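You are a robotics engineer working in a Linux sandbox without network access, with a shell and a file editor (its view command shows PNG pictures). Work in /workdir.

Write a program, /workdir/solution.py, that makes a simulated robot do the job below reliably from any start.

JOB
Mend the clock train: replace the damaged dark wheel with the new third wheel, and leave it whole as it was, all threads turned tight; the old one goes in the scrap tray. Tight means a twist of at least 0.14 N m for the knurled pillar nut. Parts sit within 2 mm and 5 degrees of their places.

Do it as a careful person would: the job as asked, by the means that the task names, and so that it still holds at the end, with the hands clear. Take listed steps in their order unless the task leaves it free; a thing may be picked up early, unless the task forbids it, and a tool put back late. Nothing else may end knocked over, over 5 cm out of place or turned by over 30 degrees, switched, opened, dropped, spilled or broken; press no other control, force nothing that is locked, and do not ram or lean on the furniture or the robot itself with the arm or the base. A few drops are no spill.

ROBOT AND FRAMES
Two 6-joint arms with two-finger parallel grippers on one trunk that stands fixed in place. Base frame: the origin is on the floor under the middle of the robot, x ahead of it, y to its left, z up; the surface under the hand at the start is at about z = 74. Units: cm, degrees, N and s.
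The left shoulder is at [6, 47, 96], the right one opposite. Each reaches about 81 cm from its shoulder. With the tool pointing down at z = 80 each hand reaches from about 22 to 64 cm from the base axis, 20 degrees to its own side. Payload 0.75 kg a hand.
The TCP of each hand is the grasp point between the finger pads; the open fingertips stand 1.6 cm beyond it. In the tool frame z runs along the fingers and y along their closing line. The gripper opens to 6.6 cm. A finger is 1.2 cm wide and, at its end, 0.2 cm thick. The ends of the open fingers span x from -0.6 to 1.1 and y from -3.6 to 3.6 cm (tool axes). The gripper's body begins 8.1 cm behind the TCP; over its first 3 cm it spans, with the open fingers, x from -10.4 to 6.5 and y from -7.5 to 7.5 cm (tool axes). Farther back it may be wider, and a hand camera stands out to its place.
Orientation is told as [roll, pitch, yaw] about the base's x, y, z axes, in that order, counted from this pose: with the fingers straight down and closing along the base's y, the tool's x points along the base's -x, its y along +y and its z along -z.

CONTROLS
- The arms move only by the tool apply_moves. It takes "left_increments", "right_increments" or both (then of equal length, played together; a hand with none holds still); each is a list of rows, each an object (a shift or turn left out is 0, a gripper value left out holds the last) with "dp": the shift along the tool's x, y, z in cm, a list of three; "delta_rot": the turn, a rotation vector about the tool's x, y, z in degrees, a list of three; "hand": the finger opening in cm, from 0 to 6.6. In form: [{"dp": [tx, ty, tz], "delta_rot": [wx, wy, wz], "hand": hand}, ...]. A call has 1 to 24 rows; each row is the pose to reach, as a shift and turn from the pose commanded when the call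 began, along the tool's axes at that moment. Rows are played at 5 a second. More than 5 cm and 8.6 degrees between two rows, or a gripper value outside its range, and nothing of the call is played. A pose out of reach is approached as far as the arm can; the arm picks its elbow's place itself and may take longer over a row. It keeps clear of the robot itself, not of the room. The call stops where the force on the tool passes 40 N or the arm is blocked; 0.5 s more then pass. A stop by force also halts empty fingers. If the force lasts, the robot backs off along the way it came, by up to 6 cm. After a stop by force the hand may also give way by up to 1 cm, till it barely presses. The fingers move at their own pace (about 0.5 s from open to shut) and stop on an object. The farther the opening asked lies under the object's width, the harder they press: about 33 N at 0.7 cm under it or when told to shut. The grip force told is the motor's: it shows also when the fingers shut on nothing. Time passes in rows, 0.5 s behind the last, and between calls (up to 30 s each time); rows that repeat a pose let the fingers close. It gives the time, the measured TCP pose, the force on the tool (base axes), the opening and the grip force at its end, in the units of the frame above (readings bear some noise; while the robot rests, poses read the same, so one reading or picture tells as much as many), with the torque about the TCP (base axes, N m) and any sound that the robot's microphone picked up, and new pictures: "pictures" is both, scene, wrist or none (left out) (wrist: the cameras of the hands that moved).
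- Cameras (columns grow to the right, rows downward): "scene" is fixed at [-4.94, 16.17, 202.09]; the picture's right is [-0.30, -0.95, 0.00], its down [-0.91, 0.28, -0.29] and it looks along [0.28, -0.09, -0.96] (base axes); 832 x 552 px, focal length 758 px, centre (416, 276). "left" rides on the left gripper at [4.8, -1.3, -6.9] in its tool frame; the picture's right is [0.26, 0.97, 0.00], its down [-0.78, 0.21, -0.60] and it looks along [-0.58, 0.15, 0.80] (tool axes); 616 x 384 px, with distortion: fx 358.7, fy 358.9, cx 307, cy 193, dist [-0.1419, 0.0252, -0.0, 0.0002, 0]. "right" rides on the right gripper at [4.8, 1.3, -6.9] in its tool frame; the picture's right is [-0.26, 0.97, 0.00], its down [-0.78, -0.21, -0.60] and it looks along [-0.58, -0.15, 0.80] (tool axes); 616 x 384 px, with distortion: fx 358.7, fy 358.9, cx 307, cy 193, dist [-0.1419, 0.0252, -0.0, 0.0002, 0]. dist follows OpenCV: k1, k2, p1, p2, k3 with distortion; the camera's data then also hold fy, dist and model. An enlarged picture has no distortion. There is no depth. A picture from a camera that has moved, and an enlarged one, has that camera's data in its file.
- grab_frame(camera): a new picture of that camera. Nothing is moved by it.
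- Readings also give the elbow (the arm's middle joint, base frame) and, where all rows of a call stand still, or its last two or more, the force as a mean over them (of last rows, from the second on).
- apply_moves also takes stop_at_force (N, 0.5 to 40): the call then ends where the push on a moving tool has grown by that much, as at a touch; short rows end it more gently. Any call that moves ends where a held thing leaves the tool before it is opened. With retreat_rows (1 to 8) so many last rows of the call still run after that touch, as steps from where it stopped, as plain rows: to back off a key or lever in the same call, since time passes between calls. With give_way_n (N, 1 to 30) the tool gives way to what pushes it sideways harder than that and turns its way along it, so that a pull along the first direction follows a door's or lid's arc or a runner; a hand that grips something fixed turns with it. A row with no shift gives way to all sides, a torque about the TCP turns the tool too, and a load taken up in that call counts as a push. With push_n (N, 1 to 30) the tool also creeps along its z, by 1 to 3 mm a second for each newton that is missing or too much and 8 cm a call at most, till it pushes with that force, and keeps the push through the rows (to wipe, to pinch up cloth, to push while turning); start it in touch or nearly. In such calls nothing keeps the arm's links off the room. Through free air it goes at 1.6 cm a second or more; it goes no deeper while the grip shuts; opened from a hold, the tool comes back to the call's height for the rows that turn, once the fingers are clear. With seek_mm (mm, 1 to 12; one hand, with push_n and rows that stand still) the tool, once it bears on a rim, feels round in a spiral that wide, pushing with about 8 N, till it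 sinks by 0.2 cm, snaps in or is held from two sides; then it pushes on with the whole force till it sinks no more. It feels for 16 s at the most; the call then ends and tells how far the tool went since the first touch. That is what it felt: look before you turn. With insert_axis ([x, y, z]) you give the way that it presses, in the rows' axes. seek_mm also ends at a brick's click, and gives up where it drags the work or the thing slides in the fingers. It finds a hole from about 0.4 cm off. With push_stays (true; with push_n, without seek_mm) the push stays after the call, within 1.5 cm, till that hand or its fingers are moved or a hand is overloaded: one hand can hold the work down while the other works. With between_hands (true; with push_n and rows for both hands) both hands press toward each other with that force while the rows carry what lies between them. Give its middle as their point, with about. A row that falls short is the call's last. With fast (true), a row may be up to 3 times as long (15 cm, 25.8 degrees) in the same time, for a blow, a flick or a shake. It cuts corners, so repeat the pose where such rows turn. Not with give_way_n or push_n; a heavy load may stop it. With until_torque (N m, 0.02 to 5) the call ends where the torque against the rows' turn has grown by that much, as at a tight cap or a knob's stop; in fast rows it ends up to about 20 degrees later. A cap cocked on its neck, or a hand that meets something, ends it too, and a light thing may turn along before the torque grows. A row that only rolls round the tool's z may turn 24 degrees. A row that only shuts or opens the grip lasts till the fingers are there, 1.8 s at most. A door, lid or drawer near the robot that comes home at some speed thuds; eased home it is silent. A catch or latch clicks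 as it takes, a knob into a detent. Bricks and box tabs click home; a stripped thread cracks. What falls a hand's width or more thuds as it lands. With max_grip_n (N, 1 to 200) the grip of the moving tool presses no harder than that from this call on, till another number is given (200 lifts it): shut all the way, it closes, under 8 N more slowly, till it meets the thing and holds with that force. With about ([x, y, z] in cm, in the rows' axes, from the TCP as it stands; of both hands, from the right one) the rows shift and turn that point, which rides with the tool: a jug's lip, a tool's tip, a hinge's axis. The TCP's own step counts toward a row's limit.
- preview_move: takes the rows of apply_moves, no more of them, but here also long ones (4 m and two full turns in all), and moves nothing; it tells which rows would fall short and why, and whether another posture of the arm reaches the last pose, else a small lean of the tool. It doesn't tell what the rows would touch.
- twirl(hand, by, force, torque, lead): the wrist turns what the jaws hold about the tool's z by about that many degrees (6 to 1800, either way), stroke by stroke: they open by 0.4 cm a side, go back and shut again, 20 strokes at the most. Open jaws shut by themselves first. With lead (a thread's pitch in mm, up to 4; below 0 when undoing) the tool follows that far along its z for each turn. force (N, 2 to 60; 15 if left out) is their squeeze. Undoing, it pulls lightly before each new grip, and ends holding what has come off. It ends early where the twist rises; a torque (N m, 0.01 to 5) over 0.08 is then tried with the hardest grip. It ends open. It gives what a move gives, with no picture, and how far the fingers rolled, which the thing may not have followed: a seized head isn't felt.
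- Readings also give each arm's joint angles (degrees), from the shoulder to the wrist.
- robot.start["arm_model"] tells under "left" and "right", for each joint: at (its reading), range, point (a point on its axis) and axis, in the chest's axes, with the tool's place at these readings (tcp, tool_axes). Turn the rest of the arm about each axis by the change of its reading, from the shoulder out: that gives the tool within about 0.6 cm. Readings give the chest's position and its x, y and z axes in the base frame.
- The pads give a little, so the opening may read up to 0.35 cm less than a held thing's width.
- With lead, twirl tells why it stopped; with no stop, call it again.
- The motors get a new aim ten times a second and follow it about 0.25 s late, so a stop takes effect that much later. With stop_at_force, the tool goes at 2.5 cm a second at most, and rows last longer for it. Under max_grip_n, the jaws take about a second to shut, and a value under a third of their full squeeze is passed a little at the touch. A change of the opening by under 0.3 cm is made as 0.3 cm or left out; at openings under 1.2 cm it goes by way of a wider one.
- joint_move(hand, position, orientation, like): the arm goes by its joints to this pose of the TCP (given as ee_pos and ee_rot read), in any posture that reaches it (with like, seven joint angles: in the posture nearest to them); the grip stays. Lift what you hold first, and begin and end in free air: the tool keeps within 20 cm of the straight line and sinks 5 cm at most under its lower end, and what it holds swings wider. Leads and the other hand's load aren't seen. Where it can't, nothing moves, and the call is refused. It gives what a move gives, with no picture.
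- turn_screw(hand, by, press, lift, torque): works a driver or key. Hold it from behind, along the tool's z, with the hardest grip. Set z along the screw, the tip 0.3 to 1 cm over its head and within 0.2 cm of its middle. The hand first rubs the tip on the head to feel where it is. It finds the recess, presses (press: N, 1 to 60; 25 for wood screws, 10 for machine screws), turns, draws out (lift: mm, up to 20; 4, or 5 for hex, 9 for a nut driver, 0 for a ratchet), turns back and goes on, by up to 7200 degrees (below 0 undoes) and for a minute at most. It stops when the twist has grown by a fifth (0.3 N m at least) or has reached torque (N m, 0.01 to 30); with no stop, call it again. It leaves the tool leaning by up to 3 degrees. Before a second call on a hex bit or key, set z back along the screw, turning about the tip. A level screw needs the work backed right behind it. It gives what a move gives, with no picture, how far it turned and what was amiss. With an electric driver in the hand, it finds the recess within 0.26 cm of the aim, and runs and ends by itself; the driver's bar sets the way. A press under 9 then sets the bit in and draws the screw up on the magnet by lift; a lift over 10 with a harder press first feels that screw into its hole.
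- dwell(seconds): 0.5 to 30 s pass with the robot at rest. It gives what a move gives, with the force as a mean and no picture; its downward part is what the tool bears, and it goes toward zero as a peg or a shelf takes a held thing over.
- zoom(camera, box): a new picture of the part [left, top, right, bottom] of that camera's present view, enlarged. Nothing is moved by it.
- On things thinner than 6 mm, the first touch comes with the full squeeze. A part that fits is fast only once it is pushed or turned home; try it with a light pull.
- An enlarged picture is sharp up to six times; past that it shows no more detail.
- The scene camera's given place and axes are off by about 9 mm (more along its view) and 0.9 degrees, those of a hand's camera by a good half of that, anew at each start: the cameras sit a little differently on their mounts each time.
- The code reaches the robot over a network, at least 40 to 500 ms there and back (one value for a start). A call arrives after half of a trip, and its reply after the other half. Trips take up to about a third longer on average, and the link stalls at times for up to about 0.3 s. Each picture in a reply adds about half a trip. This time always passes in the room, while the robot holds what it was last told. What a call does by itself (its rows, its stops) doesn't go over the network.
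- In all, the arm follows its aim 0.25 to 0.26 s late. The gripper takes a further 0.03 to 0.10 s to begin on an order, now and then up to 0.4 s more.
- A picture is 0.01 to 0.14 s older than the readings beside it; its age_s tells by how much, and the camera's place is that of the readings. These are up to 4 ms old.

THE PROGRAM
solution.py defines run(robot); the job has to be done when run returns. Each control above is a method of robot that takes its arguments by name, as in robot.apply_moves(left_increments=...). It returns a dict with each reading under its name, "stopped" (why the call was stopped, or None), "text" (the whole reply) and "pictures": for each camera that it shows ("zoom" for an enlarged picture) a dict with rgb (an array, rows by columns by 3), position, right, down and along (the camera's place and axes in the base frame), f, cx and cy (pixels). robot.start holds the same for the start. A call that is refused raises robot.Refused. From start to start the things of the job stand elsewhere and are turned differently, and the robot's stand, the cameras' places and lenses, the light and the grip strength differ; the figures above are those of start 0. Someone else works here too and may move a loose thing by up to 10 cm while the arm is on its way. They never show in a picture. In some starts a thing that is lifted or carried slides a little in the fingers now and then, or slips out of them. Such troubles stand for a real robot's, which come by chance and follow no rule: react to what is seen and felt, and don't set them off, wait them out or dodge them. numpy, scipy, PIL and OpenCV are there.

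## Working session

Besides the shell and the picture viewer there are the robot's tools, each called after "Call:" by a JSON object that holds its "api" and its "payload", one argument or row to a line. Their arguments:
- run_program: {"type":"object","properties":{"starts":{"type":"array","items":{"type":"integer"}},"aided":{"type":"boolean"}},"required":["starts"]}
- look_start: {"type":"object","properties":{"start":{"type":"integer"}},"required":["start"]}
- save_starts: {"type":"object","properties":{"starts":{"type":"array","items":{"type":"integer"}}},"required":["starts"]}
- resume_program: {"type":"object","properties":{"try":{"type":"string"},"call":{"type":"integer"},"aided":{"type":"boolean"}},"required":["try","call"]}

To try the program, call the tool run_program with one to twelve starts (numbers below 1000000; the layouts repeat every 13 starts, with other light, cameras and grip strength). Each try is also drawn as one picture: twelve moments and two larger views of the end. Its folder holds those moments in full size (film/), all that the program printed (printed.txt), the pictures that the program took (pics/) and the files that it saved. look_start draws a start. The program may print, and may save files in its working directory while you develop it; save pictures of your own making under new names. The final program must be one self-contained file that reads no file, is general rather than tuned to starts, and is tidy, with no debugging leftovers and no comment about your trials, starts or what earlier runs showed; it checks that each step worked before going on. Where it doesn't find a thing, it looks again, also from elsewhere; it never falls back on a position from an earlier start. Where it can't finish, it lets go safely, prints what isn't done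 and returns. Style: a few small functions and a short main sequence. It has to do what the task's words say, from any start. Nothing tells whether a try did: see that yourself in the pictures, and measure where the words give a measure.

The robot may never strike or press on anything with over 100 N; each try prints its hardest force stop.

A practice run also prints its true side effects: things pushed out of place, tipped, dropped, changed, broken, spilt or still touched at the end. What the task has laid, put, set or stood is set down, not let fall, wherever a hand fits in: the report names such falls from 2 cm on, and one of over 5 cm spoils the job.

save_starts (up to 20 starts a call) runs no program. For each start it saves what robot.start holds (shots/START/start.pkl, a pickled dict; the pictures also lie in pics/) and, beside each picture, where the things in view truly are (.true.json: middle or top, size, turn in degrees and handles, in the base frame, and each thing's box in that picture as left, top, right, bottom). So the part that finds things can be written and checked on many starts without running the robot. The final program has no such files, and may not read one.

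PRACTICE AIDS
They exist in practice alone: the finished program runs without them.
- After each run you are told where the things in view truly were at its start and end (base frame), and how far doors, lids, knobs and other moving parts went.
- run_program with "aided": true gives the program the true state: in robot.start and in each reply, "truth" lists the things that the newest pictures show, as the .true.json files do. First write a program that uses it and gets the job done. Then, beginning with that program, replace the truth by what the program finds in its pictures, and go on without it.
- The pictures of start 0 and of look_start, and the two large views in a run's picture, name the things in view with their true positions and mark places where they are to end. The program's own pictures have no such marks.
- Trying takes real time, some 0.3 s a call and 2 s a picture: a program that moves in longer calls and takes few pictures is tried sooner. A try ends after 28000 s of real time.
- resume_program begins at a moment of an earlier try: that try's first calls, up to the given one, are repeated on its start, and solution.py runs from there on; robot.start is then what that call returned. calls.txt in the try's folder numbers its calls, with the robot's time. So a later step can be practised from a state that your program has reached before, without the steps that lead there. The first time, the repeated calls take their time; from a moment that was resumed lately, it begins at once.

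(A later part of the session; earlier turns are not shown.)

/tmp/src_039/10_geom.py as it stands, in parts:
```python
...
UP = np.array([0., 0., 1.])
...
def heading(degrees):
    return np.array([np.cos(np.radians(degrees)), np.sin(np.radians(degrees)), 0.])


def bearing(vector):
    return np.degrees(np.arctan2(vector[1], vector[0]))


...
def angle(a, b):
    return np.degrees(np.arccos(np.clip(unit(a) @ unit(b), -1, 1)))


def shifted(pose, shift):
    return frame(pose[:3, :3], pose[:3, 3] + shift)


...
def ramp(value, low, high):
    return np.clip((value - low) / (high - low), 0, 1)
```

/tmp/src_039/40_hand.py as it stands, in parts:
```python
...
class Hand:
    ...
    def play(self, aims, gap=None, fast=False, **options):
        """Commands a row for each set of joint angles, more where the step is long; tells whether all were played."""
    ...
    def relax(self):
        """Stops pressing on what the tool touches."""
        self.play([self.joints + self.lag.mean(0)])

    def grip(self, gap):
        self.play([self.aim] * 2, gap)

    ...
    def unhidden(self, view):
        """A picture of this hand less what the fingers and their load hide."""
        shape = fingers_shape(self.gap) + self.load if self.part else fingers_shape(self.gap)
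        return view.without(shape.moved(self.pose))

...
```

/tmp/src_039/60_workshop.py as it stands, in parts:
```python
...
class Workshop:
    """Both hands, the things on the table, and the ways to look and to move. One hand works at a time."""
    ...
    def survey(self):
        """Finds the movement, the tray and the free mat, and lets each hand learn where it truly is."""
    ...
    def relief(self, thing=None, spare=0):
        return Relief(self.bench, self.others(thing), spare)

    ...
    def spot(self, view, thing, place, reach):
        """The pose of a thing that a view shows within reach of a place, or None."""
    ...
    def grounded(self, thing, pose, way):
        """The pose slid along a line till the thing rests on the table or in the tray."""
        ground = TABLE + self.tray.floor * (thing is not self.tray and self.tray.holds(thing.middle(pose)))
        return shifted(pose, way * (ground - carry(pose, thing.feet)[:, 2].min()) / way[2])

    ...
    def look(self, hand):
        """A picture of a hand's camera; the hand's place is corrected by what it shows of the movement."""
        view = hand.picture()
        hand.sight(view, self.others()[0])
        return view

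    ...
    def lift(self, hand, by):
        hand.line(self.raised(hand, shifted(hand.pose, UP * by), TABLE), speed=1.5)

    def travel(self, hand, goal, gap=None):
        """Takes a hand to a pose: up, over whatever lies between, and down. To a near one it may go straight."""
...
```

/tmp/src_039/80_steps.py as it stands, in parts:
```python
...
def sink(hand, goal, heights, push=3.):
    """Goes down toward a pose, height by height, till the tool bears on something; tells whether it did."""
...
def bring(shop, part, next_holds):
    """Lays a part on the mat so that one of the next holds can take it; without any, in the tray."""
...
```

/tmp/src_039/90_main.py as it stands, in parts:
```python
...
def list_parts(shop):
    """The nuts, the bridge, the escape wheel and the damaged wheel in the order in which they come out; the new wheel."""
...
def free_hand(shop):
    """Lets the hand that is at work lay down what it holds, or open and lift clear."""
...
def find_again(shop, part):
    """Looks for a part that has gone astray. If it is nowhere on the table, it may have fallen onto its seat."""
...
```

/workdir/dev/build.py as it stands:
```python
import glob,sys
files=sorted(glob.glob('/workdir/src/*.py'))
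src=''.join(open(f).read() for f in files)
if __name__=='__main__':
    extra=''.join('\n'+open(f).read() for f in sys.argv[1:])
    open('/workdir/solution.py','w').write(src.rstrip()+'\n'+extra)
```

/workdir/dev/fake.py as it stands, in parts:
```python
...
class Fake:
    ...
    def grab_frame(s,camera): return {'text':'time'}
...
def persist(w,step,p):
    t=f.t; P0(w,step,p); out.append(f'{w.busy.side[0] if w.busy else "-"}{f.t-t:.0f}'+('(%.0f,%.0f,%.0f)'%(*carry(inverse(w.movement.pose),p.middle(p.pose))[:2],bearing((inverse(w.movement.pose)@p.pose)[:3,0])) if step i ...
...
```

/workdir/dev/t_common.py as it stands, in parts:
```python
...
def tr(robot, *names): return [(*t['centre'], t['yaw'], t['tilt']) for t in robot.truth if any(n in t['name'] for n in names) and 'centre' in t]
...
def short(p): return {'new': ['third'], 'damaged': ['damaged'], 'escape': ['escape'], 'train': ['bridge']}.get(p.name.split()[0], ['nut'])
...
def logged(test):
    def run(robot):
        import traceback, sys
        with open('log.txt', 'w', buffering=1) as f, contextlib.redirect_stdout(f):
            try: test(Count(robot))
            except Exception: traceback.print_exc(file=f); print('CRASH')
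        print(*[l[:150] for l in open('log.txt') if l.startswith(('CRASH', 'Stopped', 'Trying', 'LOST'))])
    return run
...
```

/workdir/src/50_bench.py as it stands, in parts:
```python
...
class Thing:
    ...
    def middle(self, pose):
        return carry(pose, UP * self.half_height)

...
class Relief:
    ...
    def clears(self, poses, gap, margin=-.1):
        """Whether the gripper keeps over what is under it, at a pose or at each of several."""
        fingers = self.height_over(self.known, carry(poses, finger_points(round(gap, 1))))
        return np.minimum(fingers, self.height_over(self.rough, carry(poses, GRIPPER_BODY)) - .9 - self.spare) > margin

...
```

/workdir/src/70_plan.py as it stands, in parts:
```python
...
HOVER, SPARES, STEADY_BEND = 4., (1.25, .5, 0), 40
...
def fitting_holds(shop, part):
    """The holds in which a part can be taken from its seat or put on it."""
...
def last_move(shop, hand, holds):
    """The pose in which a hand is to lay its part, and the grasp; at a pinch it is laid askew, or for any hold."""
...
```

Call:
{"api": "run_program", "payload": {
  "starts": [1,4,6,7],
  "aided": true
}}

```text
start 1: the program ran to its end; ended at 395 s after 307 calls; force stops 0; side effects: none; picture: runs/040_start1/film.png
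truly, at the start (base frame, cm): spring barrel middle [38.5, 8.2, 78.9], turned -90.0 degrees; centre wheel middle [38.5, 4.5, 78.9], turned -90.0 degrees; third wheel middle [46.3, -2.5, 75.8], turned 167.0 degrees; escape wheel middle [38.5, -1.6, 78.9], turned -90.0 degrees; train bridge middle [38.5, 4.0, 81.8], turned -90.0 degrees; knurled pillar nut middle [38.5, 12.7, 82.7], turned -90.0 degrees; knurled pillar nut middle [38.5, -4.7, 82.7], turned -90.0 degrees; damaged dark wheel middle [38.5, 1.2, 78.9], turned -90.0 degrees; scrap top [35.5, -16.5, 74.4], turned -90.0 degrees; wheel block middle [36.0, 23.0, 75.0], turned -90.0 degrees; scrap tray middle [35.5, -16.5, 75.2], turned -90.0 degrees; leaflet middle [68.1, 7.6, 87.3], turned -86.0 degrees; sweep hand middle [25.5, 43.5, 76.1], turned -90.0 degrees
truly, at the end (base frame, cm): spring barrel middle [38.5, 8.2, 78.9], turned -90.0 degrees; centre wheel middle [38.5, 4.5, 78.9], turned -90.0 degrees; third wheel middle [24.3, -16.4, 75.7], turned -74.0 degrees; escape wheel middle [38.5, -1.6, 78.9], turned -90.0 degrees; train bridge middle [38.5, 4.0, 81.8], turned -90.0 degrees; knurled pillar nut middle [38.5, 12.7, 82.7], turned -90.0 degrees; knurled pillar nut middle [38.5, -4.7, 82.7], turned -90.0 degrees; damaged dark wheel middle [38.5, 1.2, 78.9], turned -90.0 degrees; scrap top [35.5, -16.5, 74.4], turned -90.0 degrees; scrap tray middle [35.5, -16.5, 75.2], turned -90.0 degrees; glazed clock bezel middle [42.0, 54.5, 74.7], turned -90.0 degrees; long clock hand middle [25.9, 49.0, 76.0], turned -90.0 degrees; hour stud middle [27.9, 59.8, 76.1], turned -90.0 degrees; sweep hand middle [25.5, 43.5, 76.1], turned -90.0 degrees; short clock hand middle [25.0, 54.5, 76.0], turned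 -90.0 degrees; hands board middle [25.7, 53.0, 75.0], turned -90.0 degrees
LOST the new wheel slipped out of the fingers

start 4: the program ran to its end; ended at 83 s after 50 calls; force stops 0; side effects: none; picture: runs/040_start4/film.png
truly, at the start (base frame, cm): spring barrel middle [38.5, 8.2, 78.9], turned -90.0 degrees; centre wheel middle [38.5, 4.5, 78.9], turned -90.0 degrees; third wheel middle [28.4, 9.8, 75.7], turned 100.0 degrees; escape wheel middle [38.5, -1.6, 78.9], turned -90.0 degrees; train bridge middle [38.5, 4.0, 81.8], turned -90.0 degrees; knurled pillar nut middle [38.5, 12.7, 82.7], turned -90.0 degrees; knurled pillar nut middle [38.5, -4.7, 82.7], turned -90.0 degrees; damaged dark wheel middle [38.5, 1.2, 78.9], turned -90.0 degrees; scrap top [42.8, -13.3, 74.4], turned -91.0 degrees; scrap tray middle [42.8, -13.3, 75.2], turned -91.0 degrees; wheel block middle [36.0, 23.0, 75.0], turned -90.0 degrees; sweep hand middle [25.5, 43.5, 76.1], turned -90.0 degrees; leaflet middle [66.9, 10.4, 87.3], turned -98.0 degrees
truly, at the end (base frame, cm): spring barrel middle [38.5, 8.2, 78.9], turned -90.0 degrees; centre wheel middle [38.5, 4.5, 78.9], turned -90.0 degrees; third wheel middle [19.6, 22.1, 75.8], turned 159.0 degrees; escape wheel middle [38.5, -1.6, 78.9], turned -90.0 degrees; train bridge middle [38.5, 4.0, 81.8], turned -90.0 degrees; knurled pillar nut middle [38.5, 12.7, 82.7], turned -90.0 degrees; knurled pillar nut middle [38.5, -4.7, 82.7], turned -90.0 degrees; damaged dark wheel middle [38.5, 1.2, 78.9], turned -90.0 degrees; scrap top [42.8, -13.3, 74.4], turned -91.0 degrees; glazed clock bezel middle [42.0, 54.5, 74.7], turned -90.0 degrees; long clock hand middle [25.9, 49.0, 76.0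], turned -90.0 degrees; sweep hand middle [25.5, 43.5, 76.1], turned -90.0 degrees; hour stud middle [27.9, 59.8, 76.1], turned -90.0 degrees; short clock hand middle [25.0, 54.5, 76.0], turned -90.0 degrees; hands board middle [25.7, 53.0, 75.0], turned -90.0 degrees; hour stud middle [23.5, 59.8, 76.1], turned -90.0 degrees
CRASH

start 6: the program ran to its end; ended at 92 s after 53 calls; force stops 0; side effects: none; picture: runs/040_start6/film.png
truly, at the start (base frame, cm): spring barrel middle [38.5, 8.2, 78.9], turned -90.0 degrees; centre wheel middle [38.5, 4.5, 78.9], turned -90.0 degrees; third wheel middle [47.5, 6.8, 75.7], turned -34.0 degrees; escape wheel middle [38.5, -1.6, 78.9], turned -90.0 degrees; train bridge middle [38.5, 4.0, 81.8], turned -90.0 degrees; knurled pillar nut middle [38.5, 12.7, 82.7], turned -90.0 degrees; knurled pillar nut middle [38.5, -4.7, 82.7], turned -90.0 degrees; damaged dark wheel middle [38.5, 1.3, 78.9], turned -90.0 degrees; scrap top [35.5, -16.5, 74.4], turned -90.0 degrees; scrap tray middle [35.5, -16.5, 75.2], turned -90.0 degrees; wheel block middle [36.0, 23.0, 75.0], turned -90.0 degrees; sweep hand middle [25.5, 43.5, 76.1], turned -90.0 degrees; leaflet middle [67.4, 8.0, 87.3], turned -86.0 degrees; long clock hand middle [25.8, 49.0, 76.0], turned -90.0 degrees
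truly, at the end (base frame, cm): spring barrel middle [38.5, 8.2, 78.9], turned -90.0 degrees; centre wheel middle [38.5, 4.5, 78.9], turned -90.0 degrees; third wheel middle [19.5, -14.2, 75.7], turned -113.0 degrees; escape wheel middle [38.5, -1.6, 78.9], turned -90.0 degrees; train bridge middle [38.5, 4.0, 81.8], turned -90.0 degrees; knurled pillar nut middle [38.5, 12.7, 82.7], turned -90.0 degrees; knurled pillar nut middle [38.5, -4.7, 82.7], turned -90.0 degrees; damaged dark wheel middle [38.5, 1.3, 78.9], turned -90.0 degrees; scrap top [35.5, -16.5, 74.4], turned -90.0 degrees; scrap tray middle [35.5, -16.5, 75.2], turned -90.0 degrees; glazed clock bezel middle [42.0, 54.5, 74.7], turned -90.0 degrees; wheel block middle [36.0, 23.0, 75.0], turned -90.0 degrees; hands board middle [25.7, 53.0, 75.0], turned -90.0 degrees; wooden clock case middle [42.8, 73.5, 75.1], turned -90.0 degrees; leaflet middle [66.3, 73.5, 87.3], turned -90.0 degrees
CRASH

start 7: the program ran to its end; ended at 425 s after 255 calls; force stops 0; side effects: none; picture: runs/040_start7/film.png
truly, at the start (base frame, cm): spring barrel middle [50.7, -10.8, 78.9], turned -135.0 degrees; centre wheel middle [48.1, -13.5, 78.9], turned -135.0 degrees; third wheel middle [42.4, -2.4, 75.7], turned -130.0 degrees; escape wheel middle [43.8, -17.8, 78.9], turned -135.0 degrees; train bridge middle [47.7, -13.8, 81.8], turned -135.0 degrees; knurled pillar nut middle [53.9, -7.6, 82.7], turned -135.0 degrees; knurled pillar nut middle [41.6, -19.9, 82.7], turned -135.0 degrees; damaged dark wheel middle [45.8, -15.8, 78.9], turned -135.0 degrees; scrap top [36.9, -27.3, 74.4], turned 47.0 degrees; scrap tray middle [36.9, -27.3, 75.2], turned 47.0 degrees; wheel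 block middle [59.4, 1.4, 75.0], turned -135.0 degrees; leaflet middle [73.2, -25.6, 87.3], turned -136.0 degrees; sweep hand middle [66.5, 23.3, 76.1], turned -135.0 degrees
truly, at the end (base frame, cm): spring barrel middle [50.7, -10.8, 78.9], turned -135.0 degrees; centre wheel middle [48.1, -13.5, 78.9], turned -135.0 degrees; third wheel middle [41.5, -8.7, 75.7], turned -162.0 degrees; escape wheel middle [43.8, -17.8, 78.9], turned -135.0 degrees; train bridge middle [47.7, -13.8, 81.8], turned -135.0 degrees; knurled pillar nut middle [53.9, -7.6, 82.7], turned -135.0 degrees; knurled pillar nut middle [41.6, -19.9, 82.7], turned -135.0 degrees; damaged dark wheel middle [45.8, -15.8, 78.9], turned -135.0 degrees; scrap top [36.9, -27.3, 74.4], turned 47.0 degrees; scrap tray middle [36.9, -27.3, 75.2], turned 47.0 degrees; wheel block middle [59.4, 1.4, 75.0], turned -135.0 degrees; leaflet middle [73.2, -25.6, 87.3], turned -136.0 degrees
LOST the new wheel slipped out of the fingers
 LOST the new wheel slipped out of the fingers
 CRASH
```

```bash
cd /workdir && for s in 1 4 6 7; do echo "--- $s"; grep -E '^(REL|HOLD|LOST|TypeError|CRASH)' runs/040_start$s/log.txt | cut -c1-260; done
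```

```text
--- 1
HOLD lean 27
REL A hit True z 0.13 Fz 8 tilt 59>60 zc 75.8 | rel [0. 0. 0.] t60 | open [-0.1 -0.2  0. ] t59 | wait [-0.2 -0.3 -0.1] t60 | lift [-2.5 -2.8  0. ] t59
HOLD lean 45
REL B hit True z 0.34 Fz 11 tilt 60>61 zc 75.8 | rel [ 0.1 -0.1  0. ] t61 | 1.2 [-0.   0.1 -0.1] t60 | open [-0.1  0.2 -0.1] t60 | wait [-0.1  0.2 -0.1] t60 | lift [-0.1  0.2 -0.1] t60
LOST the new wheel slipped out of the fingers
HOLD lean 45
REL C hit None z 0.34 Fz 8 tilt 60>60 zc 75.8 | open [-0.1  0.6  0. ] t59 | wait [-0.3  0.4 -0.1] t60 | lift [-0.3 -0.4 -0.1] t60
HOLD lean 27
REL A hit True z 0.18 Fz 6 tilt 59>60 zc 75.7 | rel [-0.   0.1  0. ] t60 | open [-0.   0.1  0. ] t60 | wait [-0.   0.1  0. ] t60 | lift [-0.   0.1  0. ] t60
HOLD lean 27
REL B hit True z 0.25 Fz 4 tilt 59>59 zc 75.8 | rel [0. 0. 0.] t59 | 1.2 [-0.   0.2 -0.1] t60 | open [-0.   0.3 -0.1] t60 | wait [-0.   0.3 -0.1] t60 | lift [-0.   0.3 -0.1] t60
HOLD lean 27
REL E hit True z 0.24 Fz 5 tilt 59>60 zc 75.8 | rel [0. 0. 0.] t60 | soft [ 0.  -0.1  0. ] t60 | open [-0.2  0.3  0. ] t59 | wait [-0.3 -0.   0. ] t59 | lift [-2.9 -3.   0. ] t59
HOLD lean 45
REL C hit None z 0.36 Fz 8 tilt 60>60 zc 75.8 | open [-0.1 -0.8  0. ] t59 | wait [-0.1 -0.8  0. ] t59 | lift [-2.1  2.7  0. ] t59
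HOLD lean 60
REL A hit True z 0.19 Fz 10 tilt 59>60 zc 75.7 | rel [0. 0. 0.] t60 | open [ 0.  -0.1  0. ] t60 | wait [ 0.  -0.1  0. ] t60 | lift [ 0.  -0.1  0. ] t60
HOLD lean 27
REL B hit True z 0.18 Fz 9 tilt 59>60 zc 75.7 | rel [ 0.  -0.1  0.1] t60 | 1.2 [ 0.  -0.1  0. ] t60 | open [ 0.  -0.1  0. ] t60 | wait [ 0.  -0.1  0. ] t60 | lift [ 0.  -0.1  0. ] t60
HOLD lean 27
REL E hit True z 0.20 Fz 5 tilt 59>60 zc 75.7 | rel [0.  0.  0.1] t60 | soft [0.  0.  0.1] t60 | open [0. 0. 0.] t60 | wait [0. 0. 0.] t60 | lift [0. 0. 0.] t60
HOLD lean 27
REL C hit None z 0.24 Fz 3 tilt 59>59 zc 75.8 | open [ 0.   0.  -0.1] t60 | wait [ 0.   0.  -0.1] t60 | lift [ 0.   0.  -0.1] t60
--- 4
HOLD lean 27
REL A hit True z 0.16 Fz 6 tilt 59>59 zc 75.8 | rel [0. 0. 0.] t59 | open [-0.1 -0.7  0. ] t59 | wait [-0.1 -0.7  0. ] t59 | lift [-3.5 -3.   0. ] t59
TypeError: 'NoneType' object is not subscriptable
CRASH
--- 6
HOLD lean 27
REL A hit True z 0.07 Fz 10 tilt 58>59 zc 75.8 | rel [ 0.  -0.1  0. ] t59 | open [-0.1 -0.7  0. ] t59 | wait [-0.1 -0.7  0. ] t59 | lift [-3.1  2.9  0. ] t59
TypeError: 'NoneType' object is not subscriptable
CRASH
--- 7
HOLD lean 27
REL A hit True z 0.38 Fz 8 tilt 56>60 zc 75.8 | rel [0. 0. 0.] t60 | open [-0.1 -0.1  0. ] t59 | wait [-0.4 -0.1  0. ] t59 | lift [-2.8  2.8  0. ] t59
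LOST the new wheel slipped out of the fingers
HOLD lean 27
REL E hit True z 0.27 Fz 7 tilt 59>59 zc 75.8 | rel [0. 0. 0.] t59 | soft [0. 0. 0.] t59 | open [ 0.  -0.2 -0.1] t60 | wait [ 0.  -0.2 -0.1] t60 | lift [ 0.  -0.2 -0.1] t60
HOLD lean 27
REL C hit None z 0.25 Fz 6 tilt 59>59 zc 75.8 | open [-0.1 -0.5 -0.1] t60 | wait [-0.2 -0.5 -0.1] t60 | lift [-0.3 -0.5 -0.1] t60
HOLD lean 27
REL A hit True z 0.30 Fz 6 tilt 60>60 zc 75.8 | rel [0. 0. 0.] t60 | open [-0.   0.7  0. ] t59 | wait [-0.   0.7  0. ] t59 | lift [-4.1  2.7  0. ] t59
HOLD lean 88
REL B hit True z 0.16 Fz 6 tilt 65>63 zc 75.9 | rel [0. 0. 0.] t63 | 1.2 [-0.2  0.3 -0.2] t60 | open [-0.2  0.3 -0.2] t60 | wait [-0.2  0.3 -0.2] t60 | lift [ 0.   0.9 -0.1] t59
LOST the new wheel slipped out of the fingers
HOLD lean 60
REL C hit None z 0.15 Fz 4 tilt 58>59 zc 75.8 | open [-0.1 -0.7  0. ] t59 | wait [-0.1 -0.7  0. ] t59 | lift [-4.2  2.8  0. ] t59
HOLD lean 45
REL A hit True z 0.34 Fz 4 tilt 61>61 zc 75.8 | rel [0. 0. 0.] t61 | open [-0.2  0.5  0. ] t59 | wait [-0.4 -0.5  0. ] t59 | lift [-3.3 -3.   0. ] t59
CRASH
```

```bash
cd /workdir
cat > dev/t14.py <<'EOF'
def snap(h, part):
    h.robot.grab_frame(camera=h.side); T = tr(h.robot, *short(part))
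    return np.array(T[0], float) if T else np.full(5, np.nan)
VAR = [0]
lay0 = lay
def lay(shop, hand, holds):
    part = hand.part
    if not isinstance(part, Wheel): return lay0(shop, hand, holds)
    VAR[0] += 1; v = 'BF'[VAR[0] % 2]
    pose, grasp = last_move(shop, hand, holds)
    shop.travel(hand, shifted(pose @ grasp, UP * HOVER)); shop.look(hand); out = []
    def note(tag):
        s = snap(hand, part); d = s[:3] - note.ref[:3]; B = np.array([heading(bearing(pose[:3, 2])), heading(bearing(pose[:3, 2]) + 90), UP])
        out.append('%s %s t%.0f' % (tag, np.round(B @ d, 1), s[4]))
    hit = sink(hand, pose @ grasp, np.r_[.7, .15:-.9:-.25])
    note.ref = snap(hand, part); out.append('%s %s lean %.0f z %.2f tilt %.0f' % (v, part.name[:3], angle(grasp[:3, 2], -UP), (hand.pose - pose @ grasp)[2, 3], note.ref[4]))
    part.pose, hand.part = shop.grounded(part, pose, UP), None
    hand.relax(); hand.play([hand.aim] * 5, 1.2); note('1.2')
    wide = 4.5 if v == 'F' and shop.relief(part, -.25).clears(hand.pose, 4.5, -.6) else 3
    hand.grip(wide); note('open%.1f' % wide)
    shop.lift(hand, HOVER); note('lift')
    print('REL', ' | '.join(out))
    seen = shop.spot(hand.unhidden(shop.look(hand)), part, part.middle(part.pose), 4)
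    part.pose = part.pose if seen is None else seen
LP = lying_poses
def lying_poses(shop, relief, part, in_tray):
    poses, drawbacks = LP(shop, relief, part, in_tray)
    return poses, drawbacks + (3 * ramp(poses[:, 0, 3], 30, 24) if isinstance(part, Wheel) and len(poses) else 0)
def test(robot):
    w = Workshop(robot); w.survey(); parts = list_parts(w)
    def cycles(part, n):
        for i in range(n):
            try: bring(w, part, fitting_holds(w, part) if part.key == 'escape' else [(0, h, 27, None) for h in w.hands])
            except Lost as e: print('LOST', e); free_hand(w); find_again(w, part)
            except Failed as e: print('LOST', e); free_hand(w); return
    cycles(parts[5], 4)
    for p in parts[:3]: persist(w, take_out, p)
    cycles(parts[3], 9)
run = logged(test)
EOF
python3 dev/build.py dev/t_common.py dev/t14.py && grep -n "def ramp" -A3 src/*.py
```

```text
src/10_geom.py:106:def ramp(value, low, high):
src/10_geom.py-107-    return np.clip((value - low) / (high - low), 0, 1)
src/10_geom.py-108-
```

Call:
{"api": "run_program", "payload": {
  "starts": [4,6,7,11],
  "aided": true
}}

```text
start 4: the program ran to its end; ended at 502 s after 338 calls; force stops 0; side effects: none; picture: runs/041_start4/film.png
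truly, at the start (base frame, cm): spring barrel middle [38.5, 8.2, 78.9], turned -90.0 degrees; centre wheel middle [38.5, 4.5, 78.9], turned -90.0 degrees; third wheel middle [28.4, 9.8, 75.7], turned 100.0 degrees; escape wheel middle [38.5, -1.6, 78.9], turned -90.0 degrees; train bridge middle [38.5, 4.0, 81.8], turned -90.0 degrees; knurled pillar nut middle [38.5, 12.7, 82.7], turned -90.0 degrees; knurled pillar nut middle [38.5, -4.7, 82.7], turned -90.0 degrees; damaged dark wheel middle [38.5, 1.2, 78.9], turned -90.0 degrees; scrap top [42.8, -13.3, 74.4], turned -91.0 degrees; scrap tray middle [42.8, -13.3, 75.2], turned -91.0 degrees; wheel block middle [36.0, 23.0, 75.0], turned -90.0 degrees; sweep hand middle [25.5, 43.5, 76.1], turned -90.0 degrees; leaflet middle [66.9, 10.4, 87.3], turned -98.0 degrees
truly, at the end (base frame, cm): spring barrel middle [38.5, 8.2, 78.9], turned -90.0 degrees; centre wheel middle [38.5, 4.5, 78.9], turned -90.0 degrees; third wheel middle [48.0, 17.2, 75.7], turned 136.0 degrees; escape wheel middle [38.5, -1.6, 78.9], turned -90.0 degrees; train bridge middle [38.5, 4.0, 81.8], turned -90.0 degrees; knurled pillar nut middle [58.7, 18.5, 74.9], turned -157.0 degrees; knurled pillar nut middle [38.5, -4.7, 82.7], turned -90.0 degrees; damaged dark wheel middle [38.5, 1.2, 78.9], turned -90.0 degrees; scrap top [42.8, -13.3, 74.4], turned -91.0 degrees; glazed clock bezel middle [42.0, 54.5, 74.7], turned -90.0 degrees; long clock hand middle [25.9, 49.0, 76.0], turned -90.0 degrees; sweep hand middle [25.5, 43.5, 76.1], turned -90.0 degrees; hour stud middle [27.9, 59.8, 76.1], turned -90.0 degrees; short clock hand middle [25.0, 54.5, 76.0], turned -90.0 degrees; hands board middle [25.7, 53.0, 75.0], turned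 -90.0 degrees; hour stud middle [23.5, 59.8, 76.1], turned -90.0 degrees
Trying again: the first pillar nut slipped out of the fingers.
 Trying again: the first pillar nut could not be picked up.
 Trying again: the first pillar nut lies out of reach.
 CRASH

start 6: the program ran to its end; ended at 684 s after 431 calls; force stops 0; side effects: none; picture: runs/041_start6/film.png
truly, at the start (base frame, cm): spring barrel middle [38.5, 8.2, 78.9], turned -90.0 degrees; centre wheel middle [38.5, 4.5, 78.9], turned -90.0 degrees; third wheel middle [47.5, 6.8, 75.7], turned -34.0 degrees; escape wheel middle [38.5, -1.6, 78.9], turned -90.0 degrees; train bridge middle [38.5, 4.0, 81.8], turned -90.0 degrees; knurled pillar nut middle [38.5, 12.7, 82.7], turned -90.0 degrees; knurled pillar nut middle [38.5, -4.7, 82.7], turned -90.0 degrees; damaged dark wheel middle [38.5, 1.3, 78.9], turned -90.0 degrees; scrap top [35.5, -16.5, 74.4], turned -90.0 degrees; scrap tray middle [35.5, -16.5, 75.2], turned -90.0 degrees; wheel block middle [36.0, 23.0, 75.0], turned -90.0 degrees; sweep hand middle [25.5, 43.5, 76.1], turned -90.0 degrees; leaflet middle [67.4, 8.0, 87.3], turned -86.0 degrees; long clock hand middle [25.8, 49.0, 76.0], turned -90.0 degrees
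truly, at the end (base frame, cm): spring barrel middle [38.5, 8.2, 78.9], turned -90.0 degrees; centre wheel middle [38.5, 4.5, 78.9], turned -90.0 degrees; third wheel middle [49.2, 26.6, 75.7], turned -9.0 degrees; escape wheel middle [48.0, -19.2, 75.2], turned 42.0 degrees; train bridge middle [27.0, 7.5, 74.2], turned -90.0 degrees; knurled pillar nut middle [47.8, 21.1, 74.7], turned -31.0 degrees; knurled pillar nut middle [47.9, -11.9, 74.7], turned -33.0 degrees; damaged dark wheel middle [38.5, 1.3, 78.9], turned -90.0 degrees; scrap top [35.5, -16.5, 74.4], turned -90.0 degrees; scrap tray middle [35.5, -16.5, 75.2], turned -90.0 degrees; leaflet middle [67.4, 8.0, 87.3], turned -86.0 degrees; glazed clock bezel middle [42.0, 54.5, 74.7], turned -90.0 degrees; long clock hand middle [25.8, 49.0, 76.0], turned -90.0 degrees; sweep hand middle [25.5, 43.5, 76.1], turned -90.0 degrees; short clock hand middle [24.9, 54.5, 76.0], turned -90.0 degrees; hands board middle [25.7, 53.0, 75.0], turned -90.0 degrees
LOST the escape wheel slipped out of the fingers

start 7: the program ran to its end; ended at 784 s after 456 calls; force stops 0; side effects: none; picture: runs/041_start7/film.png
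truly, at the start (base frame, cm): spring barrel middle [50.7, -10.8, 78.9], turned -135.0 degrees; centre wheel middle [48.1, -13.5, 78.9], turned -135.0 degrees; third wheel middle [42.4, -2.4, 75.7], turned -130.0 degrees; escape wheel middle [43.8, -17.8, 78.9], turned -135.0 degrees; train bridge middle [47.7, -13.8, 81.8], turned -135.0 degrees; knurled pillar nut middle [53.9, -7.6, 82.7], turned -135.0 degrees; knurled pillar nut middle [41.6, -19.9, 82.7], turned -135.0 degrees; damaged dark wheel middle [45.8, -15.8, 78.9], turned -135.0 degrees; scrap top [36.9, -27.3, 74.4], turned 47.0 degrees; scrap tray middle [36.9, -27.3, 75.2], turned 47.0 degrees; wheel block middle [59.4, 1.4, 75.0], turned -135.0 degrees; leaflet middle [73.2, -25.6, 87.3], turned -136.0 degrees; sweep hand middle [66.5, 23.3, 76.1], turned -135.0 degrees
truly, at the end (base frame, cm): 
LOST the new wheel slipped out of the fingers
 Trying again: the first pillar nut slipped out of the fingers.
 LOST the escape wheel slipped out of the fingers

start 11: the program ran to its end; ended at 852 s after 471 calls; force stops 0; side effects: none; picture: runs/041_start11/film.png
truly, at the start (base frame, cm): spring barrel middle [38.5, 8.2, 78.9], turned -90.0 degrees; centre wheel middle [38.5, 4.5, 78.9], turned -90.0 degrees; third wheel middle [43.9, 7.4, 76.9], turned 176.0 degrees; escape wheel middle [38.5, -1.6, 78.9], turned -90.0 degrees; train bridge middle [38.5, 4.0, 81.8], turned -90.0 degrees; knurled pillar nut middle [38.5, 12.7, 82.7], turned -90.0 degrees; knurled pillar nut middle [38.5, -4.7, 82.7], turned -90.0 degrees; damaged dark wheel middle [38.5, 1.3, 78.9], turned -90.0 degrees; scrap top [35.5, -16.5, 74.4], turned -90.0 degrees; wheel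 block middle [36.0, 23.0, 75.0], turned -90.0 degrees; scrap tray middle [35.5, -16.5, 75.2], turned -90.0 degrees; leaflet middle [62.0, 15.7, 87.3], turned -85.0 degrees; sweep hand middle [25.5, 43.5, 76.1], turned -90.0 degrees; long clock hand middle [25.8, 49.0, 76.0], turned -90.0 degrees
truly, at the end (base frame, cm): spring barrel middle [38.5, 8.2, 78.9], turned -90.0 degrees; centre wheel middle [38.5, 4.5, 78.9], turned -90.0 degrees; third wheel middle [24.5, 26.5, 75.7], turned -37.0 degrees; escape wheel middle [49.0, 13.0, 75.2], turned -148.0 degrees; train bridge middle [27.9, 2.6, 74.2], turned -90.0 degrees; knurled pillar nut middle [26.5, 16.3, 74.7], turned 0.0 degrees; knurled pillar nut middle [47.3, -16.6, 74.7], turned -44.0 degrees; damaged dark wheel middle [38.5, 1.3, 78.9], turned -90.0 degrees; scrap top [35.5, -16.5, 74.4], turned -90.0 degrees; leaflet middle [62.0, 15.7, 87.3], turned -85.0 degrees; wheel block middle [36.0, 23.0, 75.0], turned -90.0 degrees; scrap tray middle [35.5, -16.5, 75.2], turned -90.0 degrees; sweep hand middle [25.5, 43.5, 76.1], turned -90.0 degrees; glazed clock bezel middle [42.0, 54.5, 74.7], turned -90.0 degrees; long clock hand middle [25.8, 49.0, 76.0], turned -90.0 degrees; hands board middle [25.7, 53.0, 75.0], turned -90.0 degrees
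```

```bash
cd /workdir && for s in 4 6 7 11; do echo "--- $s"; grep -E '^(REL|LOST|TypeError|CRASH|Trying)' runs/041_start$s/log.txt | cut -c1-200; done
```

```text
--- 4
REL F new lean 59 z 0.16 tilt 59 | 1.2 [ 0.  -0.2 -0.1] t60 | open4.5 [ 0.  -0.3 -0.1] t60 | lift [ 0.  -0.3 -0.1] t60
REL B new lean 57 z 0.21 tilt 62 | 1.2 [-0.1 -0.2 -0.1] t60 | open3.0 [ 0.  -0.3 -0.1] t60 | lift [ 0.  -0.3 -0.1] t60
REL F new lean 57 z 0.24 tilt 61 | 1.2 [-0.1  0.1 -0.1] t60 | open4.5 [-0.1  0.2 -0.1] t60 | lift [-0.1  0.2 -0.1] t60
REL B new lean 57 z 0.18 tilt 61 | 1.2 [-0.1 -0.2 -0.1] t60 | open3.0 [-0.1 -0.2 -0.1] t60 | lift [-0.1 -0.2 -0.1] t60
Trying again: the first pillar nut slipped out of the fingers.
Trying again: the first pillar nut could not be picked up.
Trying again: the first pillar nut lies out of reach.
CRASH
--- 6
REL F new lean 58 z 0.24 tilt 60 | 1.2 [ 0.  -0.1 -0.1] t60 | open4.5 [ 0.  -0.1 -0.1] t60 | lift [ 0.  -0.1 -0.1] t60
REL B new lean 57 z 0.35 tilt 62 | 1.2 [-0.1 -0.2  0. ] t59 | open3.0 [-0.2  0.6  0. ] t59 | lift [-2.9 -3.1  0. ] t59
REL F new lean 89 z 0.18 tilt 59 | 1.2 [ 0.   0.  -0.1] t60 | open4.5 [ 0.   0.  -0.1] t60 | lift [ 0.   0.  -0.1] t60
REL B new lean 58 z 0.21 tilt 60 | 1.2 [ 0.   0.1 -0.1] t60 | open3.0 [ 0.   0.1 -0.1] t60 | lift [ 0.   0.1 -0.1] t60
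REL F esc lean 34 z -0.23 tilt 70 | 1.2 [ 0.  -0.1  0. ] t70 | open4.5 [-0.1  0.8  0. ] t70 | lift [-0.5  1.6  0. ] t70
REL B esc lean 60 z -0.22 tilt 71 | 1.2 [ 0.  -0.1  0. ] t71 | open3.0 [ 0.  -0.3  0. ] t71 | lift [ 0.  -0.3  0. ] t71
REL F esc lean 60 z -0.23 tilt 71 | 1.2 [0. 0. 0.] t71 | open4.5 [0. 0. 0.] t71 | lift [0. 0. 0.] t71
REL B esc lean 59 z -0.28 tilt 71 | 1.2 [0. 0. 0.] t71 | open3.0 [0. 0. 0.] t71 | lift [0. 0. 0.] t71
REL F esc lean 60 z -0.28 tilt 74 | 1.2 [-0.2 -0.1 -0.1] t71 | open4.5 [-0.2 -0.1 -0.1] t71 | lift [-0.2 -0.1 -0.1] t71
REL B esc lean 59 z -0.45 tilt 77 | 1.2 [-0.4 -0.1 -0.1] t71 | open3.0 [-0.4 -0.1 -0.1] t71 | lift [-0.4 -0.1 -0.1] t71
LOST the escape wheel slipped out of the fingers
REL F esc lean 60 z -0.21 tilt 70 | 1.2 [-0.1 -0.2  0. ] t70 | open4.5 [ 0.  -0.3  0. ] t71 | lift [ 0.  -0.3  0. ] t71
REL B esc lean 60 z -0.19 tilt 70 | 1.2 [ 0.  -0.1  0. ] t71 | open3.0 [ 0.  -0.3  0. ] t71 | lift [ 0.  -0.3  0. ] t71
--- 7
REL F new lean 44 z 0.23 tilt 61 | 1.2 [-0.  -0.1 -0.1] t60 | open4.5 [-0.  -0.1 -0.1] t60 | lift [-0.  -0.1 -0.1] t60
REL B new lean 51 z 0.15 tilt 54 | 1.2 [-0.1 -0.2 -0.3] t60 | open3.0 [-0.1 -0.2 -0.3] t60 | lift [-0.1 -0.2 -0.3] t60
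REL F new lean 54 z 0.28 tilt 50 | 1.2 [-0.6  0.1 -0.4] t60 | open4.5 [-0.6  0.3 -0.5] t60 | lift [-0.6  0.3 -0.5] t60
LOST the new wheel slipped out of the fingers
Trying again: the first pillar nut slipped out of the fingers.
REL F esc lean 37 z 0.08 tilt nan | 1.2 [nan nan nan] tnan | open4.5 [nan nan nan] tnan | lift [nan nan nan] tnan
REL B esc lean 46 z -0.09 tilt nan | 1.2 [nan nan nan] tnan | open3.0 [nan nan nan] tnan | lift [nan nan nan] tnan
REL F esc lean 60 z 0.15 tilt nan | 1.2 [nan nan nan] tnan | open4.5 [nan nan nan] tnan | lift [nan nan nan] tnan
REL B esc lean 59 z 0.11 tilt nan | 1.2 [nan nan nan] tnan | open3.0 [nan nan nan] tnan | lift [nan nan nan] tnan
REL F esc lean 59 z 0.13 tilt nan | 1.2 [nan nan nan] tnan | open4.5 [nan nan nan] tnan | lift [nan nan nan] tnan
REL B esc lean 60 z 0.06 tilt nan | 1.2 [nan nan nan] tnan | open3.0 [nan nan nan] tnan | lift [nan nan nan] tnan
REL F esc lean 60 z 0.06 tilt nan | 1.2 [nan nan nan] tnan | open4.5 [nan nan nan] tnan | lift [nan nan nan] tnan
LOST the escape wheel slipped out of the fingers
REL F esc lean 61 z 0.08 tilt nan | 1.2 [nan nan nan] tnan | open4.5 [nan nan nan] tnan | lift [nan nan nan] tnan
--- 11
REL F new lean 26 z 0.07 tilt 60 | 1.2 [-0.   0.1 -0.1] t60 | open4.5 [-0.   0.3 -0.1] t60 | lift [-0.   0.3 -0.1] t60
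REL B new lean 42 z 0.14 tilt 61 | 1.2 [-0.1 -0.1 -0.1] t60 | open3.0 [-0.1 -0.1 -0.1] t60 | lift [-0.1 -0.1 -0.1] t60
REL F new lean 42 z 0.19 tilt 61 | 1.2 [-0.1  0.2  0. ] t60 | open4.5 [-0.1  0.4 -0.1] t60 | lift [-0.1  0.4 -0.1] t60
REL B new lean 59 z 0.25 tilt 59 | 1.2 [ 0.  -0.2 -0.1] t60 | open3.0 [ 0.  -0.2 -0.1] t60 | lift [ 0.  -0.2 -0.1] t60
REL F esc lean 38 z 0.01 tilt 70 | 1.2 [0.  0.1 0. ] t70 | open4.5 [-0.  -0.4  0. ] t70 | lift [-0.4 -1.6  0. ] t70
REL B esc lean 60 z -0.14 tilt 71 | 1.2 [-0.1  0.   0. ] t71 | open3.0 [-0.1  0.   0. ] t71 | lift [-0.1  0.   0. ] t71
REL F esc lean 46 z -0.07 tilt 71 | 1.2 [-0.1 -0.2  0. ] t71 | open4.5 [-0.1 -0.3  0. ] t71 | lift [-0.1 -0.3  0. ] t71
REL B esc lean 58 z -0.07 tilt 72 | 1.2 [0. 0. 0.] t71 | open3.0 [0. 0. 0.] t71 | lift [0. 0. 0.] t71
REL F esc lean 45 z 0.09 tilt 71 | 1.2 [-0.2  0.2  0. ] t70 | open4.5 [-0.2  0.4  0. ] t71 | lift [-0.2  0.4  0. ] t71
REL B esc lean 59 z -0.07 tilt 71 | 1.2 [ 0.  -0.1  0. ] t71 | open3.0 [ 0.  -0.1  0. ] t71 | lift [ 0.  -0.1  0. ] t71
REL F esc lean 58 z -0.01 tilt 72 | 1.2 [-0.1  0.   0. ] t70 | open4.5 [-0.1  0.   0. ] t70 | lift [-0.1  0.   0. ] t70
REL B esc lean 59 z 0.02 tilt 71 | 1.2 [-0.2  0.1  0. ] t71 | open3.0 [-0.1  0.2  0. ] t71 | lift [-0.1  0.2  0. ] t71
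REL F esc lean 60 z -0.01 tilt 72 | 1.2 [-0.2  0.1 -0.1] t71 | open4.5 [-0.1  0.2 -0.1] t71 | lift [-0.1  0.2 -0.1] t71
```

```bash
cd /workdir && awk '/== take_out first/,0' runs/041_start4/log.txt | grep -v stroke | cut -c1-170 | head -90
```

```text
== take_out first pillar nut t 123.6 22:27
  rest l spare 1.25 [51.  26.  74.7] tool tilt 0 slack 10.7 cpu 0.2
  sight k30 l t 129.9 True [-0.11 -0.05 -0.15 -0.26  0.28  0.01] sup 0.89 n 289 sd [0.07 0.05 0.05]
  settle True [-0.02  0.05 -0.06] [0.26 0.14 0.12] dt 0.0
  settle True [ 0.02 -0.05  0.11] [-0.51 -0.04  0.37] dt 1.0
  settle True [-0.06  0.09 -0.12] [ 0.24 -0.02  0.34] dt 0.0
  settle True [ 0.06  0.05 -0.09] [ 0.11 -0.07  0.54] dt 0.0
  settle True [-0.07  0.01  0.1 ] [-0.3   0.18 -0.04] dt 0.7
  settle True [-0.05  0.06 -0.18] [ 0.07  0.03 -0.06] dt 0.0
  settle True [-0.05  0.05 -0.16] [0.15 0.01 0.14] dt 0.0
  settle True [ 0.09  0.12 -0.09] [ 0.16 -0.22  0.13] dt 0.0
   pull True ['0.83/-2N']
   >> heard: thud | stopped in row 4 (left hand): the held thing left the tool
   stay [-0.06  0.06  0.01] dt 0.8 F [-2.   2.4 -1.8]
Trying again: the first pillar nut slipped out of the fingers.
  spot k31 first pillar nut True [58.71 19.11 74.78] az -1 tilt 0 sup 0.62 n 29 cpu 0.1
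  sight k32 l t 210.9 False [ 0.05  0.02  0.   -0.   -0.   -0.  ] sup 0.00 n 0 sd [0.17 0.18 0.16]
  spot k33 first pillar nut True [59.04 18.89 74.54] az 180 tilt 180 sup 0.51 n 22 cpu 0.1
  settle False [-0.02  0.06 -0.12] [ 0.4  -0.08 -0.07] dt 3.9
  spot k34 first pillar nut True [58.95 20.24 74.73] az 1 tilt 0 sup 0.51 n 24 cpu 0.2
  sight k35 l t 239.4 False [ 0.  0.  0. -0. -0. -0.] sup 0.00 n 0 sd [0.18 0.18 0.16]
  spot k36 first pillar nut True [59.14 20.1  74.44] az -180 tilt 180 sup 0.74 n 32 cpu 0.1
  settle True [ 0.05 -0.02  0.04] [ 0.12 -0.29 -0.03] dt 0.8
  spot k37 first pillar nut True [59.11 20.19 74.71] az 1 tilt 0 sup 0.61 n 28 cpu 0.1
  sight k38 l t 264.2 False [ 0.  0.  0. -0. -0. -0.] sup 0.00 n 0 sd [0.18 0.18 0.16]
  spot k39 first pillar nut True [59.05 20.11 74.76] az -179 tilt 180 sup 0.63 n 28 cpu 0.2
  settle True [-0.07 -0.02  0.01] [-0.19  0.23  0.09] dt 0.8
  spot k40 first pillar nut True [59.32 20.12 74.68] az 0 tilt 0 sup 0.51 n 24 cpu 0.1
  sight k41 l t 289.2 False [ 0.  0.  0. -0. -0. -0.] sup 0.00 n 0 sd [0.18 0.18 0.16]
  spot k42 first pillar nut True [59.18 20.11 74.8 ] az -180 tilt 180 sup 0.68 n 30 cpu 0.1
  settle True [-0.01  0.04  0.  ] [ 0.17 -0.21 -0.14] dt 0.8
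  spot k43 first pillar nut True [59.31 20.09 74.68] az 0 tilt 0 sup 0.53 n 25 cpu 0.1
  sight k44 l t 312.9 False [ 0.  0.  0. -0. -0. -0.] sup 0.00 n 0 sd [0.17 0.18 0.16]
  spot k45 first pillar nut True [59.24 20.04 74.71] az -180 tilt 180 sup 0.65 n 30 cpu 0.1
  settle True [ 0.06 -0.1   0.1 ] [-0.27 -0.07  0.13] dt 0.8
  spot k46 first pillar nut True [59.61 19.85 74.73] az 0 tilt 0 sup 0.55 n 25 cpu 0.2
  sight k47 l t 337.9 False [ 0.  0.  0. -0. -0. -0.] sup 0.00 n 0 sd [0.17 0.18 0.16]
  spot k48 first pillar nut True [59.57 19.77 74.78] az 180 tilt 180 sup 0.72 n 33 cpu 0.1
  settle True [-0.07 -0.04 -0.01] [ 0.11 -0.29 -0.35] dt 0.7
  spot k49 first pillar nut True [59.76 19.79 74.66] az -180 tilt 180 sup 0.70 n 32 cpu 0.2
Trying again: the first pillar nut could not be picked up.
  spot k50 first pillar nut True [59.77 19.8  74.65] az -180 tilt 180 sup 0.69 n 32 cpu 0.1
  sight k51 l t 364.0 False [ 0.  0.  0. -0. -0. -0.] sup 0.00 n 0 sd [0.17 0.18 0.16]
  spot k52 first pillar nut True [59.7  19.62 74.73] az -180 tilt 180 sup 0.65 n 30 cpu 0.1
  settle True [-0.01  0.01 -0.05] [ 0.26 -0.14 -0.12] dt 0.8
  spot k53 first pillar nut False [53.17 25.08 74.87] az 5 tilt 90 sup 0.14 n 4 cpu 0.2
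  spot k54 first pillar nut True [59.79 19.75 74.67] az -180 tilt 180 sup 0.74 n 34 cpu 0.2
  sight k55 l t 393.1 False [ 0.  0.  0. -0. -0. -0.] sup 0.00 n 0 sd [0.17 0.18 0.16]
  spot k56 first pillar nut True [59.63 19.62 74.81] az -180 tilt 180 sup 0.74 n 34 cpu 0.1
  settle True [ 0.06 -0.06 -0.04] [-0.06 -0.53 -0.06] dt 3.1
  spot k57 first pillar nut False [53.12 24.52 74.88] az 17 tilt 90 sup 0.13 n 4 cpu 0.1
  spot k58 first pillar nut True [59.82 19.8  74.71] az 0 tilt 0 sup 0.62 n 29 cpu 0.1
  sight k59 l t 424.0 False [ 0.  0.  0. -0. -0. -0.] sup 0.00 n 0 sd [0.17 0.18 0.16]
  spot k60 first pillar nut True [59.66 19.81 74.83] az 180 tilt 180 sup 0.67 n 30 cpu 0.2
  settle True [-0.07 -0.03 -0.08] [ 0.03  0.1  -0.19] dt 0.8
  spot k61 first pillar nut True [59.92 19.62 74.71] az -0 tilt 0 sup 0.68 n 32 cpu 0.2
  sight k62 l t 448.4 False [ 0.  0.  0. -0. -0. -0.] sup 0.00 n 0 sd [0.17 0.18 0.16]
  spot k63 first pillar nut True [59.77 19.54 74.85] az -180 tilt 180 sup 0.67 n 30 cpu 0.1
  settle True [-0.04 -0.02 -0.04] [ 0.26 -0.14 -0.23] dt 0.8
  spot k64 first pillar nut False [53.12 24.44 74.88] az 18 tilt 90 sup 0.16 n 5 cpu 0.1
  spot k65 first pillar nut True [59.77 19.22 74.75] az -0 tilt 0 sup 0.70 n 33 cpu 0.1
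  sight k66 l t 472.1 False [ 0.  0.  0. -0. -0. -0.] sup 0.00 n 0 sd [0.17 0.18 0.16]
  spot k67 first pillar nut False [59.56 19.26 74.88] az 0 tilt 0 sup 0.44 n 23 cpu 0.1
  sight k68 l t 474.7 False [ 0.  0.  0. -0. -0. -0.] sup 0.00 n 0 sd [0.17 0.18 0.16]
  spot k69 first pillar nut False [59.49 19.3  75.22] az 0 tilt 0 sup 0.49 n 28 cpu 0.1
  sight k70 l t 478.3 False [ 0.  0.  0. -0. -0. -0.] sup 0.00 n 0 sd [0.17 0.18 0.16]
  spot k71 first pillar nut False [59.66 19.15 74.76] az -1 tilt 0 sup 0.43 n 24 cpu 0.1
  settle True [0.   0.02 0.09] [ 0.15 -0.07  0.01] dt 1.6
  spot k72 first pillar nut True [60.03 19.76 74.7 ] az 0 tilt 0 sup 0.62 n 29 cpu 0.1
Trying again: the first pillar nut lies out of reach.
  spot k73 first pillar nut False [68.41 26.78 75.05] az 180 tilt 90 sup 0.50 n 17 cpu 0.1
  spot k74 first pillar nut True [60.03 19.76 74.7 ] az 0 tilt 0 sup 0.61 n 28 cpu 0.1
Traceback (most recent call last):
  File "solution.py", line 2100, in run
    try: test(Count(robot))
         ~~~~^^^^^^^^^^^^^^
  File "solution.py", line 2163, in test
    for p in parts[:3]: persist(w, take_out, p)
                        ~~~~~~~^^^^^^^^^^^^^^^^
  File "solution.py", line 2014, in g
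    def g(*a, **k): return w(f, *a, **k)
                           ~^^^^^^^^^^^^
  File "solution.py", line 2071, in _
    print('==', step.__name__, part.name, 't', w.robot.last['time'], time.strftime('%H:%M')); f(w, step, part); checkpoint(w.robot, '%s%d' % (step.__name__, w.parts.index
                                                                                              ~^^^^^^^^^^^^^^^
  File "solution.py", line 1950, in persist
    return step(shop, part)
  File "solution.py", line 1906, in take_out
    bring(shop, part, fitting_holds(shop, part))
    ~~~~~^^^^^^^^^^^^^^^^^^^^^^^^^^^^^^^^^^^^^^^
```

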